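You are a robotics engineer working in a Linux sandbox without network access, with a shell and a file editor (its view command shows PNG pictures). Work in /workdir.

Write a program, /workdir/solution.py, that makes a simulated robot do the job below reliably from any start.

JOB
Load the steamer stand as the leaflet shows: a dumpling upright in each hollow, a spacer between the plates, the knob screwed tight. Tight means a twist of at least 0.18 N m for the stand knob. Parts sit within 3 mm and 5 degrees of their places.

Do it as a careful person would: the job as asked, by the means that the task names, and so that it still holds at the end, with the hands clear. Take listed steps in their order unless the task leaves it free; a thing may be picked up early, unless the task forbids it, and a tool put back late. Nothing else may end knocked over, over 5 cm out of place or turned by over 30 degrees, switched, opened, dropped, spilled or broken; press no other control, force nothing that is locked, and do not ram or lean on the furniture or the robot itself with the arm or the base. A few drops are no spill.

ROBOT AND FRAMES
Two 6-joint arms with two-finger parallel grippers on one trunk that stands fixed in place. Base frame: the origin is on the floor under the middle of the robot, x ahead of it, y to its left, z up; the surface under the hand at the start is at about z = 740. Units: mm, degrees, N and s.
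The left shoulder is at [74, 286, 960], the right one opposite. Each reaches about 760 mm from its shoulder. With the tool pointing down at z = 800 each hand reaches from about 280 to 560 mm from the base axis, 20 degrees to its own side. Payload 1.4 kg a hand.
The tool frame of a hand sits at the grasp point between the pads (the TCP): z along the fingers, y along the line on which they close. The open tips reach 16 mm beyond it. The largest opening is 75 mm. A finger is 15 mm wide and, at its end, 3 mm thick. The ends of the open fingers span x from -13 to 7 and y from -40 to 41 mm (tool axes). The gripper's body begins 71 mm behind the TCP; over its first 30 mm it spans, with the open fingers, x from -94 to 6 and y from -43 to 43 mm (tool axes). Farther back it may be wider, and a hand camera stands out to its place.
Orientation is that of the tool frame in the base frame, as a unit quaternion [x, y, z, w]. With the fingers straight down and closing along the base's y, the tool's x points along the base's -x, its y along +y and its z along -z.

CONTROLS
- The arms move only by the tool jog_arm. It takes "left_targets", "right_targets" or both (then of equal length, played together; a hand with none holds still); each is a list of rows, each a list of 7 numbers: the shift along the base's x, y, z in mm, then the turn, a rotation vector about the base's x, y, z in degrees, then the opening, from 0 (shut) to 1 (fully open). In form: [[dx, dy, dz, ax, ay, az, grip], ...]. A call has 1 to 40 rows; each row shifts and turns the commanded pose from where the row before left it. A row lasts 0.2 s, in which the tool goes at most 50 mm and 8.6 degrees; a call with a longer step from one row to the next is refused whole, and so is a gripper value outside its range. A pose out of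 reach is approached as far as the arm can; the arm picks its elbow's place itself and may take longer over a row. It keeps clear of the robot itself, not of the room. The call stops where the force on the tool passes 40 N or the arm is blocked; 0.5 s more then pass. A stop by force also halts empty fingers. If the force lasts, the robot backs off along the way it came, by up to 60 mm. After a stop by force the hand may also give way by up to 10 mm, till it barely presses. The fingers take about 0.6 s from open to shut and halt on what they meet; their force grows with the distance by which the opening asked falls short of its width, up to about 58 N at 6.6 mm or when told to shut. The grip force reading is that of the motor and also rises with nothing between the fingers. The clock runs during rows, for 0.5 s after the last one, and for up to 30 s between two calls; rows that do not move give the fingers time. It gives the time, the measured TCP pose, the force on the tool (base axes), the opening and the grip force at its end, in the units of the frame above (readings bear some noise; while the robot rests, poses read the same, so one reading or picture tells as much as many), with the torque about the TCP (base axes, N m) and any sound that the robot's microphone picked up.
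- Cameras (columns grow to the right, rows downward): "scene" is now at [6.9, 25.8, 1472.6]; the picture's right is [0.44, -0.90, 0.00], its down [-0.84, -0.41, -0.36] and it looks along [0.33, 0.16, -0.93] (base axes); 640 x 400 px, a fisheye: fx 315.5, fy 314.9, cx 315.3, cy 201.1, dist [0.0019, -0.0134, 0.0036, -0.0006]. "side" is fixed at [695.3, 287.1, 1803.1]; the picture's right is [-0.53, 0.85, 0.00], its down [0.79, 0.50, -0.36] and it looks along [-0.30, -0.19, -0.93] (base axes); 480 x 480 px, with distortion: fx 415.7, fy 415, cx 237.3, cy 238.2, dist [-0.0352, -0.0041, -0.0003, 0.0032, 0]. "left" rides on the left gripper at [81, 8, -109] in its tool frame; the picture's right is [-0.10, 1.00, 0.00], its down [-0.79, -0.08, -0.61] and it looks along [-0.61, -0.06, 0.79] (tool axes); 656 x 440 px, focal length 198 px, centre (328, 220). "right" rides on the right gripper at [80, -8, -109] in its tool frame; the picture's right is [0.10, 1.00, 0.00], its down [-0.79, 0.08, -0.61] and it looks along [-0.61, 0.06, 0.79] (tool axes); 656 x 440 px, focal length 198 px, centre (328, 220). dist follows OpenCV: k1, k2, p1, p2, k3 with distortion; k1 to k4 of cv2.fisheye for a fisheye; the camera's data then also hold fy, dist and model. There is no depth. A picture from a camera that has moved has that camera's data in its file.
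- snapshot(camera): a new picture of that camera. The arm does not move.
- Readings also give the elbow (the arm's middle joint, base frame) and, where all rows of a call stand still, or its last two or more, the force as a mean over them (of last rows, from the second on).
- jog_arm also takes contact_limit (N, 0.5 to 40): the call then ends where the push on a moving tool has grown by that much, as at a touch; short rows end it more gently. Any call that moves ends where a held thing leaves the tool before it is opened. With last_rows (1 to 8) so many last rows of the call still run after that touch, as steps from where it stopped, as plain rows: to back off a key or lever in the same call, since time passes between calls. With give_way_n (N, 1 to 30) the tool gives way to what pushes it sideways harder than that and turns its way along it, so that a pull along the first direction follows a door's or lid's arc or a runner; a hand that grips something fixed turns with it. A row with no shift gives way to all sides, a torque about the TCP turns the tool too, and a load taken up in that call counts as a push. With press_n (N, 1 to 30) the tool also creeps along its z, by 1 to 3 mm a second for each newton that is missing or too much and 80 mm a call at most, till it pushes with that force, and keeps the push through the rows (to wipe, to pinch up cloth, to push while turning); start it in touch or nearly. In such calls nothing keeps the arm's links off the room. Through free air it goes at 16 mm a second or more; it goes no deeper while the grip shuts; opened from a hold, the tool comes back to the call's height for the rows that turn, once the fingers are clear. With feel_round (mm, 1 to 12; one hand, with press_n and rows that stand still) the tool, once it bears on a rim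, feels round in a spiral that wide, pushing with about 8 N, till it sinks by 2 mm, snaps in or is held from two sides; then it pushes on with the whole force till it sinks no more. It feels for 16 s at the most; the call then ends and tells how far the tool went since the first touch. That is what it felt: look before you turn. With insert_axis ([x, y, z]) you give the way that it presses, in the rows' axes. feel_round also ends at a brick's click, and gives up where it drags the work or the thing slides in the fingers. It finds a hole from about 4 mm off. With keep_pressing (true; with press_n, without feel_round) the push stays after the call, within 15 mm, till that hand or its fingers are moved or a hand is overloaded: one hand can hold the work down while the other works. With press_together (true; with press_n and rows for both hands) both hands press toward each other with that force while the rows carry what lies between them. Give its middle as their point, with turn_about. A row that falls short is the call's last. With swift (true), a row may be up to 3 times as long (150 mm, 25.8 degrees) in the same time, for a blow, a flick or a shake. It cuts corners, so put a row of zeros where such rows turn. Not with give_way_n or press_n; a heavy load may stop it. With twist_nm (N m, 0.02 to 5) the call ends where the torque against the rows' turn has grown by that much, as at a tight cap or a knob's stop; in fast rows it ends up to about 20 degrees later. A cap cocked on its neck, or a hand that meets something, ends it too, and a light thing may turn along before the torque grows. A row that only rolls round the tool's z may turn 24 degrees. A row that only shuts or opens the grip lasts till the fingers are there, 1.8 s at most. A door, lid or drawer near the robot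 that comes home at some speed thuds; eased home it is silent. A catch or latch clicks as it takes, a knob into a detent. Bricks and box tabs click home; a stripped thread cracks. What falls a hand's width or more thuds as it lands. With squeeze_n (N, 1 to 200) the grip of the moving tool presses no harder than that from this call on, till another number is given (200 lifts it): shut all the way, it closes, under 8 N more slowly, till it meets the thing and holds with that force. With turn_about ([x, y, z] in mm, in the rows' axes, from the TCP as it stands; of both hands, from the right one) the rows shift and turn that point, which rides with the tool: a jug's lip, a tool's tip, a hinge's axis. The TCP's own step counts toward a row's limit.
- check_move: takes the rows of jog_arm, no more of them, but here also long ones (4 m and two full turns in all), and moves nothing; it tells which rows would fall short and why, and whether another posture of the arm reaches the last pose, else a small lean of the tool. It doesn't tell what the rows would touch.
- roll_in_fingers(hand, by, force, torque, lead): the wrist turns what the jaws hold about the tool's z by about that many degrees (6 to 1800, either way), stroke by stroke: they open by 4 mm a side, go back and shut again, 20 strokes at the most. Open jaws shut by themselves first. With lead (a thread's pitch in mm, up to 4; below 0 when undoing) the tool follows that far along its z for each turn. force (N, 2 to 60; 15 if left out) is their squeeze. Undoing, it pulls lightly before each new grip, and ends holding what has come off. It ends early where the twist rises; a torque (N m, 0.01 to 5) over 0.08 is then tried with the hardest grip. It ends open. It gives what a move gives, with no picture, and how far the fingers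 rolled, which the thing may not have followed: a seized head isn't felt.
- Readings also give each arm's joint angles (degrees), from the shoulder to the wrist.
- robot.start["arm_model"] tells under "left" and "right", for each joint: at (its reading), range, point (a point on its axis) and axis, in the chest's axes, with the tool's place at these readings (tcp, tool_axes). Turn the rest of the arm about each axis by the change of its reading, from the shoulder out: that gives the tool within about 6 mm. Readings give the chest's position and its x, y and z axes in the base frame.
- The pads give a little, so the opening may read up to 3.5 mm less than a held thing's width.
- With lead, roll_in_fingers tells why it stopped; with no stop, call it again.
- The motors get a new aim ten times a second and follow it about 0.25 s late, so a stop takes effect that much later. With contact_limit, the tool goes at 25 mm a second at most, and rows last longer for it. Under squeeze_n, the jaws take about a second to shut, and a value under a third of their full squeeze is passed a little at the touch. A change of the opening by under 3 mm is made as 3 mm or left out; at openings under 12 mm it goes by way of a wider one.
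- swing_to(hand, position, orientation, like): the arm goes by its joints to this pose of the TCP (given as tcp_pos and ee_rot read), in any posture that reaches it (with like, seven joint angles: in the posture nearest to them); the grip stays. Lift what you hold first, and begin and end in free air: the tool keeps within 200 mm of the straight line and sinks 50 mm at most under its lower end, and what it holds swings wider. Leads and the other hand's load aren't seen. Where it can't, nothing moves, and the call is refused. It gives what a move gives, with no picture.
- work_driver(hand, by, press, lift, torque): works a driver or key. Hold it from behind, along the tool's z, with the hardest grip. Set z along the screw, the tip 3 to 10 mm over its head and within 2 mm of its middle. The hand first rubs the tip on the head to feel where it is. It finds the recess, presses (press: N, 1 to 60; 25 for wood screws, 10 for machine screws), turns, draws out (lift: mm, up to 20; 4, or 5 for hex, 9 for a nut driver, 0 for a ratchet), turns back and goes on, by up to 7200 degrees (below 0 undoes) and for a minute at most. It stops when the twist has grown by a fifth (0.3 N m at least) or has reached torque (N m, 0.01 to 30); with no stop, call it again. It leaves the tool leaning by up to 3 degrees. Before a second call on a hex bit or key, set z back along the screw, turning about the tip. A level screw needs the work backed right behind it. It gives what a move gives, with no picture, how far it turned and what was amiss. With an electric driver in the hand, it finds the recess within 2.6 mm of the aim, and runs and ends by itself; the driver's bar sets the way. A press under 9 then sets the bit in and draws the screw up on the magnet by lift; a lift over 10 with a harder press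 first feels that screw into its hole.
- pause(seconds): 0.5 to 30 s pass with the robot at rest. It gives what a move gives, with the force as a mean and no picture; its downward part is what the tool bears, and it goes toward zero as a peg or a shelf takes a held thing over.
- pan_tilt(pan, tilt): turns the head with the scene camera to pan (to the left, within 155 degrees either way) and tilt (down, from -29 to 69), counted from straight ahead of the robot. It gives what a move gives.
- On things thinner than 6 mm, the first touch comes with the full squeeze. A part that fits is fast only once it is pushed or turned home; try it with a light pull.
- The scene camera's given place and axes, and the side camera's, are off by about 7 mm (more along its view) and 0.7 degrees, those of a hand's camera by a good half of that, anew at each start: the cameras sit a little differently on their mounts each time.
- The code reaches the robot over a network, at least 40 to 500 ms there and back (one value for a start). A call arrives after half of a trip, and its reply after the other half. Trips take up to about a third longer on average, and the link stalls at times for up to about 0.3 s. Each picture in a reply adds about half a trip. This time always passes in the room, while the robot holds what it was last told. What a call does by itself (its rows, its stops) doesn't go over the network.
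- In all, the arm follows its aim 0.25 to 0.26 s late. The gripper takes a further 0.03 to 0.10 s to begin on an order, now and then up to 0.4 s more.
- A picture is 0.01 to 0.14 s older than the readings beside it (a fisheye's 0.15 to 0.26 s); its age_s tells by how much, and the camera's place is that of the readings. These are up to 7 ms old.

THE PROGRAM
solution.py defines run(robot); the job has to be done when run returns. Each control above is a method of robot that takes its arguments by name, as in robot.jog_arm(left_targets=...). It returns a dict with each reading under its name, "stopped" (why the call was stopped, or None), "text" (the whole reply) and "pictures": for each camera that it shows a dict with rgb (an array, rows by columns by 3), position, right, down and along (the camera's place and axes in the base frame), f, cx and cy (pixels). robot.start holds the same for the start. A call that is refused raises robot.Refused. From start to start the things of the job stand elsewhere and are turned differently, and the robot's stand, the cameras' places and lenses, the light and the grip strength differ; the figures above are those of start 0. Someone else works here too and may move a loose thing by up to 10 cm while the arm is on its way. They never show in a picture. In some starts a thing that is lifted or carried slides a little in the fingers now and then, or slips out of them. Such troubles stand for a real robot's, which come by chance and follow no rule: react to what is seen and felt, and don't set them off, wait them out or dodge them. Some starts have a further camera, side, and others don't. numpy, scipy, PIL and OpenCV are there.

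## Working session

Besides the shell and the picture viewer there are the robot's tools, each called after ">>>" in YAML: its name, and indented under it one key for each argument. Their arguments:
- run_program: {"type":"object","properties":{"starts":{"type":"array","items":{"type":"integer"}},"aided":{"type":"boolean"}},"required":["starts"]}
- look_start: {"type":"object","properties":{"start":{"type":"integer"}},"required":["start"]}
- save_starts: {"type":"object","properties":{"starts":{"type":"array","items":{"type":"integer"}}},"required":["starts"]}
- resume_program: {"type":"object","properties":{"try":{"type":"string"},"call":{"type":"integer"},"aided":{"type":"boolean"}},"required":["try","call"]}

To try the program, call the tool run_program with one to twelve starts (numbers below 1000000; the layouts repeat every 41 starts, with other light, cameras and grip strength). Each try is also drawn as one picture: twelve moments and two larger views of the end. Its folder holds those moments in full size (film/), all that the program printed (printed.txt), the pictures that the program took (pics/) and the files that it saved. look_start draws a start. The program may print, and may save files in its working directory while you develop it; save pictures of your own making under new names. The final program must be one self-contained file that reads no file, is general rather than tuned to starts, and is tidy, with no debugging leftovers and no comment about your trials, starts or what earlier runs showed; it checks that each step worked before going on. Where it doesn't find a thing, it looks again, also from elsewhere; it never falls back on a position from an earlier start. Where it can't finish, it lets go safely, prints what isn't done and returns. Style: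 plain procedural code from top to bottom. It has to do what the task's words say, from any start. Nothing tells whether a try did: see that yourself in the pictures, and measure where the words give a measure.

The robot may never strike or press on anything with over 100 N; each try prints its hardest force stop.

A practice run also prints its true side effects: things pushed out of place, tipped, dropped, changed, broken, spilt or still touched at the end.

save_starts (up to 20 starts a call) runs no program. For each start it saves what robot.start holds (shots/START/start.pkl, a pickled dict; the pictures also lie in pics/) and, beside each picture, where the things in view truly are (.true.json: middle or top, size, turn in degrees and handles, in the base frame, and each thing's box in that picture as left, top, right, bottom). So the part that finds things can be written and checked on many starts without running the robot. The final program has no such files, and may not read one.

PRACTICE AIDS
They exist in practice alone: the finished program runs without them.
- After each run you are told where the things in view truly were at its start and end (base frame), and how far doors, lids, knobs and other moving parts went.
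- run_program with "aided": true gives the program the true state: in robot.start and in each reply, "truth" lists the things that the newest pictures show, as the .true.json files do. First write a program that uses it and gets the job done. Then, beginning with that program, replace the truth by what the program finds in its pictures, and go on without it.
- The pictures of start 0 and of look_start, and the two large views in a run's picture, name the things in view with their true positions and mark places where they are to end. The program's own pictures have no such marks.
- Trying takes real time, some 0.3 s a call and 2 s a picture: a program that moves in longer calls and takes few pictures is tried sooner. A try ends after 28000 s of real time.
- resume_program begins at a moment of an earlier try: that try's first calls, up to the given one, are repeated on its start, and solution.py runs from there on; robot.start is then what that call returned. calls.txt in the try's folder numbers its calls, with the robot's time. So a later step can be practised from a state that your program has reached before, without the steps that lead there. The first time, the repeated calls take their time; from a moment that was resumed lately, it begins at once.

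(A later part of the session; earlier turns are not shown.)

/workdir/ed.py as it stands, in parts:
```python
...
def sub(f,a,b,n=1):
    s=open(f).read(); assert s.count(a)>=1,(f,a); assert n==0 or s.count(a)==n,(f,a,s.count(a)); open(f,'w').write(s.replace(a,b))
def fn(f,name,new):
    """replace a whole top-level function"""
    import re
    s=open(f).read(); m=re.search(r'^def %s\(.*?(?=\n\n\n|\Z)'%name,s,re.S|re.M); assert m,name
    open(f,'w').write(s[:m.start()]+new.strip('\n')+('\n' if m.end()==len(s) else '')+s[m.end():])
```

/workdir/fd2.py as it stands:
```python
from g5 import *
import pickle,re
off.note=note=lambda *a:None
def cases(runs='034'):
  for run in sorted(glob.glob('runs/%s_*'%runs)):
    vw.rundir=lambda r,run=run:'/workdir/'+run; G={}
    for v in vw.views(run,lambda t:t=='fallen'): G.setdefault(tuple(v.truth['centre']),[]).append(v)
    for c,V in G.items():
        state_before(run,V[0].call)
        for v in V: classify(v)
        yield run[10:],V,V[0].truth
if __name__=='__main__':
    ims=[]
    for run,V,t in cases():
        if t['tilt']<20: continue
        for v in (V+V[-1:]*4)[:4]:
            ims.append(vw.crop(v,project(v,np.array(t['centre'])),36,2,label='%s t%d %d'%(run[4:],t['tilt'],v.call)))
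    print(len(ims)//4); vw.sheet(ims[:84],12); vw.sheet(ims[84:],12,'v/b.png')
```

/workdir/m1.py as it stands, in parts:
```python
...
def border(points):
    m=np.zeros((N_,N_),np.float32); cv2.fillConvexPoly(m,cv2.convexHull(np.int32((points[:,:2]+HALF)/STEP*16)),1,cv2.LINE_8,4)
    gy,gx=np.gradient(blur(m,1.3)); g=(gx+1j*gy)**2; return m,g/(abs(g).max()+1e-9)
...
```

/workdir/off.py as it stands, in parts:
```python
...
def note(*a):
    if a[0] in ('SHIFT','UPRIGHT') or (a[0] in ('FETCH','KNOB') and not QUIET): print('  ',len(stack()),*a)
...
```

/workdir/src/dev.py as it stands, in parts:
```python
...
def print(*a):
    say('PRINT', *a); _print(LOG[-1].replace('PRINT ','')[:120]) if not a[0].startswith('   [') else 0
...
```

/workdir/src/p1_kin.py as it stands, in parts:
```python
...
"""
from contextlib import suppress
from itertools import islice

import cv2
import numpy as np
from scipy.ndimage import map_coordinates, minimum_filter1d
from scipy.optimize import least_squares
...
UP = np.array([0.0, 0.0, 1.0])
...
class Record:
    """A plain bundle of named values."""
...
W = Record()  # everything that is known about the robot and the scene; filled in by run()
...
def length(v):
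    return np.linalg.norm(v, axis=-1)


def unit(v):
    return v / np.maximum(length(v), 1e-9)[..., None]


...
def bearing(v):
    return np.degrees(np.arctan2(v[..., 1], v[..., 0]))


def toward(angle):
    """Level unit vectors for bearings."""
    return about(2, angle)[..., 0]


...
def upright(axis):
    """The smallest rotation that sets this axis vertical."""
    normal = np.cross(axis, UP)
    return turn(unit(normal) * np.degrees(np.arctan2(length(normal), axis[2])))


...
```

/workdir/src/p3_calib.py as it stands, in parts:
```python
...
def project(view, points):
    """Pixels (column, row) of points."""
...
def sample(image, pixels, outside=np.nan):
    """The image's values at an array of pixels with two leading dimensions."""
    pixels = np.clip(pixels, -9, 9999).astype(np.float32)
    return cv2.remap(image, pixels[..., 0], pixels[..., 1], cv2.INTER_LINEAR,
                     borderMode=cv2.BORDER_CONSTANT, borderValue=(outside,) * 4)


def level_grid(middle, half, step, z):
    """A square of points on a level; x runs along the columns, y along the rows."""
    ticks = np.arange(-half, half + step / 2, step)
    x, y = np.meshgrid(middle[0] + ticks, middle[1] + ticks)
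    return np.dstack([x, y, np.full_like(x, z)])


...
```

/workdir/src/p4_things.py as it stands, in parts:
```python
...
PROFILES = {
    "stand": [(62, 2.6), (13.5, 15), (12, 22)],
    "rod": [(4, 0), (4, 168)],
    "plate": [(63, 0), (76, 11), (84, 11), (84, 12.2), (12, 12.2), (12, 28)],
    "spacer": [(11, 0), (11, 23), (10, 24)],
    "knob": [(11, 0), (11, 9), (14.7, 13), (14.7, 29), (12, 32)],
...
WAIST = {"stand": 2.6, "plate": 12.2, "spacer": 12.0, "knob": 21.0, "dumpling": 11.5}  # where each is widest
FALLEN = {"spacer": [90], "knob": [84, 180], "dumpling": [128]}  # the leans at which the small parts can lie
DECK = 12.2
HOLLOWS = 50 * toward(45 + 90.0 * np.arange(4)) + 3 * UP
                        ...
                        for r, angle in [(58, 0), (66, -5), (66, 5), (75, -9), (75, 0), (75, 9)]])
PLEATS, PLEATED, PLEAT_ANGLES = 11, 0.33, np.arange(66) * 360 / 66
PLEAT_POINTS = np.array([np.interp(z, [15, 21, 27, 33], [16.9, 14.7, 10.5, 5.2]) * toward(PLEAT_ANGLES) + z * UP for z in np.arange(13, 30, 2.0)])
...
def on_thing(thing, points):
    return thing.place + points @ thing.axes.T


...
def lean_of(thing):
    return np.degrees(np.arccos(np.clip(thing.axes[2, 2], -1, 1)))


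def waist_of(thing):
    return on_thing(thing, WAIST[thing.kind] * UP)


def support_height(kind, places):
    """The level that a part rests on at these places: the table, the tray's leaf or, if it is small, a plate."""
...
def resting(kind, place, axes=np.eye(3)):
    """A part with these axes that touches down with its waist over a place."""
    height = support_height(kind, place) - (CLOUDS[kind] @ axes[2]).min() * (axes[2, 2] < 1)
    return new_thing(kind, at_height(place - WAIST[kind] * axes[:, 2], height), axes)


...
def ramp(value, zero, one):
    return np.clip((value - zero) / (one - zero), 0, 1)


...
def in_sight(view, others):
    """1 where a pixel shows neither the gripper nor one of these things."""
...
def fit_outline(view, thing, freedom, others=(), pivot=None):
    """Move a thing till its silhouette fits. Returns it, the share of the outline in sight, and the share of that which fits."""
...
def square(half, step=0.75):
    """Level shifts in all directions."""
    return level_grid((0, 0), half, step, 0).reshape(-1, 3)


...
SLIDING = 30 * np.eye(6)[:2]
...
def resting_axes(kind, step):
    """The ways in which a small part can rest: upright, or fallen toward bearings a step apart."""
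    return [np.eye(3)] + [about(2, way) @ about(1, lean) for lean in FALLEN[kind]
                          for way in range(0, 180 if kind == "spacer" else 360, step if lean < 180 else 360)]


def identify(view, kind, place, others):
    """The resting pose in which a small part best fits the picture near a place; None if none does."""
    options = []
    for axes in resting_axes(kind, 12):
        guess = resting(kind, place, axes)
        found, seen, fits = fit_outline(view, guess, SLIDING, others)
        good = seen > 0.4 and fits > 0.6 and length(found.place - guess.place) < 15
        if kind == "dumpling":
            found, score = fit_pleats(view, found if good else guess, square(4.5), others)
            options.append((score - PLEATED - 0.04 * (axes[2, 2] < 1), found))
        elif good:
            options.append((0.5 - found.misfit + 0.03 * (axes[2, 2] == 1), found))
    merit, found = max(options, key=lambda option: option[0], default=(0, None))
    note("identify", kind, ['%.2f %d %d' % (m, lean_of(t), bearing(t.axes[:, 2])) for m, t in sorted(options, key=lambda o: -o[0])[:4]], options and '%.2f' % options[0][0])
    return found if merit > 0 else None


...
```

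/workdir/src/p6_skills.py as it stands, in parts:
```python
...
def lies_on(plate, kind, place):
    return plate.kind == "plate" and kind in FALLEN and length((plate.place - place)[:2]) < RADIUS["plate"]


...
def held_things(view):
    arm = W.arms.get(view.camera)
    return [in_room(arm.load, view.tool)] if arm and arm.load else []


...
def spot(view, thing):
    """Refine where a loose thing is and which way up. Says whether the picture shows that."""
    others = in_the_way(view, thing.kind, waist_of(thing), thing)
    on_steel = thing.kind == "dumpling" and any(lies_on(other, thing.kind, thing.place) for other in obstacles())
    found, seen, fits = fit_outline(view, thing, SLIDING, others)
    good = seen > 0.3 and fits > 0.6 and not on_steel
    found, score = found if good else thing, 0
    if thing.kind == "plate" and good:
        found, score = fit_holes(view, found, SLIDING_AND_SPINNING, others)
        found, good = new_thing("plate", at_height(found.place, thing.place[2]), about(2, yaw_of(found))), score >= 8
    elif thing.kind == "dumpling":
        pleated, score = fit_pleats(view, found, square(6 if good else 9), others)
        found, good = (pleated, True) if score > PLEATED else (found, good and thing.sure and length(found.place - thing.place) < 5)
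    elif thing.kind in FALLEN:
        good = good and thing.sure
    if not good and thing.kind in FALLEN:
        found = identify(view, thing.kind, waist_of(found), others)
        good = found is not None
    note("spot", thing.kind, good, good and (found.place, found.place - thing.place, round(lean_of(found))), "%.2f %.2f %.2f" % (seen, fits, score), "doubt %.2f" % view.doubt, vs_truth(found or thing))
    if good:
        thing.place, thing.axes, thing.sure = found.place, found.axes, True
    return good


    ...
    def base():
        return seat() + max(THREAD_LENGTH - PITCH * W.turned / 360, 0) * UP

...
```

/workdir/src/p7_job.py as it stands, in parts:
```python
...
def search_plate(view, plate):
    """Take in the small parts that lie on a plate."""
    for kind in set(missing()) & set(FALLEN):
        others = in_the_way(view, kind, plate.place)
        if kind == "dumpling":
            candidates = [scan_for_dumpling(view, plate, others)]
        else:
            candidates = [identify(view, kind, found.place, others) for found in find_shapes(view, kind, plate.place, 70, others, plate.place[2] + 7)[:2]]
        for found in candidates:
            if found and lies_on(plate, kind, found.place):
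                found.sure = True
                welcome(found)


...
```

```bash
cd /workdir && cp -r src bak/s034 && cat ed.py | head -20 && python3 - <<'EOF'
from ed import *
sub(p1,'from contextlib import suppress\nfrom itertools import islice','from contextlib import suppress\nfrom functools import cache\nfrom itertools import chain, islice, product')
sub(p4,'''FALLEN = {"spacer": [90], "knob": [84, 180], "dumpling": [128]}  # the leans at which the small parts can lie
''','''FALLEN = {"spacer": [90], "knob": [84, 180]}  # the leans at which these can lie; a dumpling can at almost any
SMALL = {"spacer": 30, "knob": 20, "dumpling": 42}  # the parts that can fall over, and the lean from which they right themselves
''')
sub(p4,'PLEATS, PLEATED, PLEAT_ANGLES = 11, 0.33,','PLEATS, PLEATED, PLEAT_ANGLES = 11, 0.43,')
sub(p4,'plate.kind == "plate" and kind in FALLEN','plate.kind == "plate" and kind in SMALL')
fn(p4,'identify','''def identify(view, kind, place, others):
    """The resting pose in which a spacer or the knob best fits the picture near a place; None if none does."""
    options = []
    for axes in resting_axes(kind, 12):
        guess = resting(kind, place, axes)
        found, seen, fits = fit_outline(view, guess, SLIDING, others)
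        if seen > 0.4 and fits > 0.6 and length(found.place - guess.place) < 15:
            options.append((0.5 - found.misfit + 0.03 * (axes[2, 2] == 1), found))
    merit, found = max(options, key=lambda option: option[0], default=(0, None))
    note("identify", kind, ['%.2f %d %d' % (m, lean_of(t), bearing(t.axes[:, 2])) for m, t in sorted(options, key=lambda o: -o[0])[:4]], options and '%.2f' % options[0][0])
    return found if merit > 0 else None
''')
fn(p4,'scan_for_dumpling','''# A dumpling that may lie any way is told by the directions of the edges in a patch square to the line
# of sight. These are kept as complex numbers of twice their angle, so that light and dark don't matter.
PATCH, LIKELY = level_grid((0, 0), 29.6, 0.8, 0), 0.52
WAYS = np.array([(1 - z * z) ** 0.5 * toward(137.5 * n) + z * UP for n, z in enumerate(np.linspace(-0.998, 0.998, 500))])


def edges_of(patch):
    down, right = np.gradient(patch, 0.8)
    return (right + 1j * down) ** 2


def filled_patch(points):
    """The area that points cover in the patch, and the edges along its border."""
    corners = cv2.convexHull(np.int32((points[..., :2].reshape(-1, 2) - PATCH[0, 0, :2]) * 20))
    area = cv2.fillConvexPoly(np.zeros(PATCH.shape[:2], np.float32), corners, 1, cv2.LINE_8, 4)
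    edges = edges_of(gaussian_filter(area, 1.6))
    return area, edges / (abs(edges).max() + 1e-9)


@cache
def dumpling_patterns():
    """For each way that a dumpling's axis may point: the edges of its outline, rim and pleats, and its plain base."""
    heights = np.arange(0, 39.1, 0.5)[:, None]
    radii = np.interp(heights, *np.array(PROFILES["dumpling"]).T[::-1]) - 0.4
    skin = radii[..., None] * toward(np.arange(0, 360, 1.5)) + (heights[..., None] - WAIST["dumpling"]) * UP
    pleats = np.gradient(gaussian_filter(skin, (1.5, 0, 0)), axis=0)
    normals, patterns = unit(np.cross(np.gradient(skin, axis=1), pleats)), []
    for way in WAYS:
        axes = upright(way)
        points, shown = skin @ axes, (normals @ axes[:, 2] > 0.25) & (heights > 6) & (heights < 35)
        border, (base, rim) = filled_patch(points[::2, ::4])[1], filled_patch(points[0])
        rim = rim * (way[2] < -0.1) * ramp(abs(border), 0.5, 0)
        inside, edges = ramp(abs(border) + abs(rim), 0.5, 0), 0 * border
        columns, rows = np.rint((points[shown][:, :2] - PATCH[0, 0, :2]) / 0.8).astype(int).T
        edges[rows, columns] = -(unit(pleats[shown] @ axes[:, :2]) @ [1, 1j]) ** 2
        edges = edges * inside + 2.2 * border + 2 * rim
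        pattern = np.ravel([edges.real, edges.imag, -0.6 * base * inside * (way[2] < -0.1)])
        patterns.append(pattern / length(pattern) * max(1 - way[2] / 4, 1) / 37.5)
    return np.float32(patterns)


def facing(view, place):
    """The axes of a patch at a place, as rows; the last points at the camera."""
    back = unit(view.place - place)
    across = unit(np.cross(UP + 1e-6, back))
    return np.array([across, np.cross(back, across), back])


def match_dumpling(view, waists):
    """Scores by place and by way for a dumpling with its waist there; they pass LIKELY where one is."""
    grey, mask, fields = np.log(view.rgb.mean(2) + 8), in_sight(view, held_things(view)), []
    for waist in waists:
        pixels = project(view, waist + PATCH @ facing(view, waist))
        edges, clear = edges_of(sample(grey, pixels, 0)), sample(mask, pixels, 0) > 0.9
        real, imaginary, energy = cv2.split(cv2.GaussianBlur(np.dstack([edges.real, edges.imag, abs(edges)]), (0, 0), 0.9))
        edges = (real + 1j * imaginary) / (energy + 1.5e-4)
        fields.append(np.ravel(np.float32([edges.real, edges.imag, abs(edges) - 0.3]) * clear))
    nearest = np.argmax(WAYS @ facing(view, waists.mean(0)).T @ WAYS.T, 1)
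    return np.array(fields) @ dumpling_patterns()[nearest].T


def sight_dumpling(view, waist, reach):
    """For each way, a dumpling's best score within reach of a place and the direction in which the camera then sees it."""
    waists = waist + square(reach, 1.5) @ facing(view, waist)
    scores = match_dumpling(view, waists)
    peaks = np.maximum(scores - scores.max(0) + 0.04, 0)
    return Record(scores=scores.max(0), camera=view.place, directions=unit(peaks.T @ (waists - view.place)))


def dumpling_from(sightings, waist, axis=None):
    """The dumpling that these sightings near a place agree on, its score, and its lead over all other ways."""
    scores = np.mean([sighting.scores for sighting in sightings], 0)
    near = WAYS @ (WAYS[np.argmax(scores)] if axis is None else axis)
    peak = np.maximum(scores - scores[near > 0.95].max() + 0.04, 0) * (near > 0.9)
    guess = resting("dumpling", waist, upright(unit(peak @ WAYS) if axis is None else axis).T)
    normal = np.diag([0.01, 0.01, 0.15])
    pull = normal @ (waist_of(guess) if axis is None else waist)
    for sighting in sightings:
        direction = unit(peak @ sighting.directions)
        across = (np.eye(3) - np.outer(direction, direction)) * ramp(peak @ sighting.scores / peak.sum(), 0.35, 0.7)
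        normal, pull = normal + across, pull + across @ sighting.camera
    guess.place = guess.place + np.linalg.solve(normal, pull) - waist_of(guess)
    return guess, scores[near > 0.95].max(), scores[near > 0.95].max() - scores[near < 0.7].max()


def scan_for_dumpling(view, plate, known):
    """A dumpling anywhere on a plate but where those that are known lie; or None."""
    waists = plate.place + square(78, 3.0)[length(square(78, 3.0)) < 78]
    waists[:, 2] = support_height("dumpling", waists) + 17
    free = np.all([length((waists - waist_of(other))[:, :2]) > 30 for other in known] + [length((waists - plate.place)[:, :2]) > 25], 0)
    scores = match_dumpling(view, waists[free]).max(1) if free.any() else np.zeros(1)
    note("scan %.2f" % scores.max(), free.any() and waists[free][np.argmax(scores)])
    return resting("dumpling", waists[free][np.argmax(scores)]) if scores.max() > LIKELY else None
''')
sub(p1,'from scipy.ndimage import map_coordinates, minimum_filter1d','from scipy.ndimage import gaussian_filter, map_coordinates, minimum_filter1d')
EOF
grep -n "def upright" -A6 src/p1_kin.py; grep -n "def unit" -A4 src/p1_kin.py; grep -n "chain" src/p*.py | head -20
cat > m3.py <<'EOF'
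from fd2 import *
t0=time.time(); dumpling_patterns(); print('patterns %.1fs'%(time.time()-t0)); rng=np.random.default_rng(0)
R=[]; SC=[]
for run,V,t in cases():
    if t['centre'][2]<700: continue
    c=np.array(t['centre']); me=min([o for o in W.things if o.kind=='dumpling'],key=lambda o:length(o.place+20*UP-c)); W.things.remove(me)
    w=waist_of(resting('dumpling',c+rng.uniform(-3,3,3)))+4*UP; S=[]; out=[]
    for v in V:
        S.append(sight_dumpling(v,w,15)); d,s,lead=dumpling_from(S,w); e=on_thing(d,20*UP)-c
        out.append('%3d %4d %.2f %.2f'%(lean_of(d),bearing(d.axes[:,2]),s,lead)); R.append((len(S),lean_of(d)-t['tilt'],*e,s,lead))
    pl=[p for p in W.things if lies_on(p,'dumpling',c)]; sc=[]
    for v in V*len(pl):
        off.note=lambda *a:sc.append(a[0][5:]); f=scan_for_dumpling(v,pl[0],[o for o in W.things if o.kind=='dumpling']); sc[-1]+='' if f is None else '(%.0f)'%length((f.place-c)[:2])
        off.note=lambda *a:sc.append('n'+a[0][5:]); f=scan_for_dumpling(v,pl[0],[o for o in W.things if o.kind=='dumpling']+[d])
    if abs(lean_of(d)-t['tilt'])>13 or length(e)>5 or s<.6 or pl: print(run[4:],t['tilt'],' | '.join(out),e.round(0),' '.join(sc))
R=np.array(R)
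for n in (1,2,3,4): r=R[R[:,0]==n]; print(n,len(r),'bad',(abs(r[:,1])>20).sum(),'median abs',np.median(abs(r[:,1:5]),0),'mean',r[abs(r[:,1])<20,1:5].mean(0),'score',np.percentile(r[:,5],[0,10,50]),'lead',np.percentile(r[:,6],[0,10,50]))
print('%.0fs'%(time.time()-t0))
EOF
python3 m3.py 2>&1 | tail -40
```

```text
p1,p2,p3,p4,p5,p6,p7=['/workdir/src/'+x for x in 'p1_kin.py p2_motion.py p3_calib.py p4_things.py p5_plan.py p6_skills.py p7_job.py'.split()]
def sub(f,a,b,n=1):
    s=open(f).read(); assert s.count(a)>=1,(f,a); assert n==0 or s.count(a)==n,(f,a,s.count(a)); open(f,'w').write(s.replace(a,b))
def fn(f,name,new):
    """replace a whole top-level function"""
    import re
    s=open(f).read(); m=re.search(r'^def %s\(.*?(?=\n\n\n|\Z)'%name,s,re.S|re.M); assert m,name
    open(f,'w').write(s[:m.start()]+new.strip('\n')+('\n' if m.end()==len(s) else '')+s[m.end():])
95:def upright(axis):
96-    """The smallest rotation that sets this axis vertical."""
97-    normal = np.cross(axis, UP)
98-    return turn(unit(normal) * np.degrees(np.arctan2(length(normal), axis[2])))
99-
100-
101-# ---------------------------------------------------------------- the arms' kinematics
69:def unit(v):
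70-    return v / np.maximum(length(v), 1e-9)[..., None]
71-
72-
73-def wrap(angle, period=360.0):
src/p1_kin.py:8:from itertools import chain, islice, product
src/p2_motion.py:45:        chain = np.vstack([arm.aim, aims[first:first + 40]])
src/p2_motion.py:46:        places, axes, _ = forward(arm, chain)
src/p2_motion.py:53:        arm.aim = chain[-1]
src/p2_motion.py:115:    chain = np.vstack([arm.aim, aims])
src/p2_motion.py:116:    places, axes, _ = forward(arm, chain)
src/p2_motion.py:118:    return np.vstack([np.linspace(a, b, int(n) + 2)[1:] for a, b, n in zip(chain, chain[1:], parts)])
src/p5_plan.py:70:    """A short chain of nodes that keeps a margin (less near its ends), with the gaps along it; or None."""
src/p5_plan.py:95:        chain = [1]
src/p5_plan.py:96:        while chain[0]:
src/p5_plan.py:97:            chain.insert(0, before[chain[0]])
src/p5_plan.py:98:        for a, b in zip(chain, chain[1:]):
src/p5_plan.py:107:            return [np.concatenate(part) for part in zip(*(known[edge] for edge in zip(chain, chain[1:])))]
patterns 0.6s
0 128 131  -32 0.62 0.07 | 123  -38 0.58 0.09 | 124  -37 0.57 0.10 [-2.  2.  1.] 
0 71  72  101 0.90 0.24 |  70  102 0.87 0.24 |  76  102 0.88 0.25 |  77  100 0.87 0.25 [-1.  5. -1.] 
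18 152 158   22 0.63 0.06 | 148   51 0.60 0.10 | 148   46 0.52 0.05 | 144   50 0.56 0.09 [-6.  4.  3.] 
18 112 109 -165 0.85 0.23 | 113 -165 0.82 0.27 | 110 -165 0.81 0.28 | 110 -165 0.81 0.28 [-5.  3.  0.] 
18 125 115  102 0.62 0.08 | 115   99 0.61 0.08 | 116  101 0.66 0.10 | 119  102 0.63 0.07 [-4.  2.  2.] 
18 57  65  119 0.84 0.08 |  64  121 0.82 0.20 |  63  122 0.83 0.21 |  63  122 0.82 0.21 [-5.  5. -0.] 
18 125 115 -114 0.68 0.08 | 122 -113 0.76 0.17 [-7.  3.  1.] 
3 22  34  -89 0.68 0.09 |  27 -113 0.59 0.07 |  46  -82 0.63 0.11 |  23  -94 0.59 0.09 [-1. -1.  2.] 
6 71  85  122 0.85 0.14 |  73  119 0.74 0.21 |  77  122 0.78 0.23 [-7. -6. -0.] 
6 44  59  174 0.71 0.12 |  57  164 0.71 0.12 |  54  173 0.71 0.15 [-10.  -5.   4.] 
6 12  23   46 0.78 0.11 |  21   55 0.80 0.12 |  13   46 0.74 0.15 [-6. -4.  4.] 
9 89  83  105 0.85 0.17 |  83  107 0.80 0.22 |  88  104 0.81 0.23 |  89  105 0.73 0.18 [3. 4. 0.] 
9 152 144   97 0.58 0.08 [2. 2. 4.] 
1 45 bad 2 median abs [5.73 2.65 1.89 1.8 ] mean [ 0.38 -2.61  0.49  2.95] score [0.49 0.62 0.78] lead [0.03 0.05 0.15]
2 43 bad 0 median abs [4.19 2.19 2.53 0.95] mean [ 0.52 -1.18  0.45  0.93] score [0.58 0.61 0.76] lead [0.07 0.09 0.18]
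3 41 bad 1 median abs [3.72 2.49 2.81 0.66] mean [ 0.25 -0.97  0.58  0.33] score [0.52 0.62 0.77] lead [0.05 0.12 0.21]
4 28 bad 0 median abs [2.82 2.11 2.98 0.47] mean [-0.43 -0.89  1.19  0.18] score [0.56 0.62 0.78] lead [0.07 0.11 0.21]
44s
```

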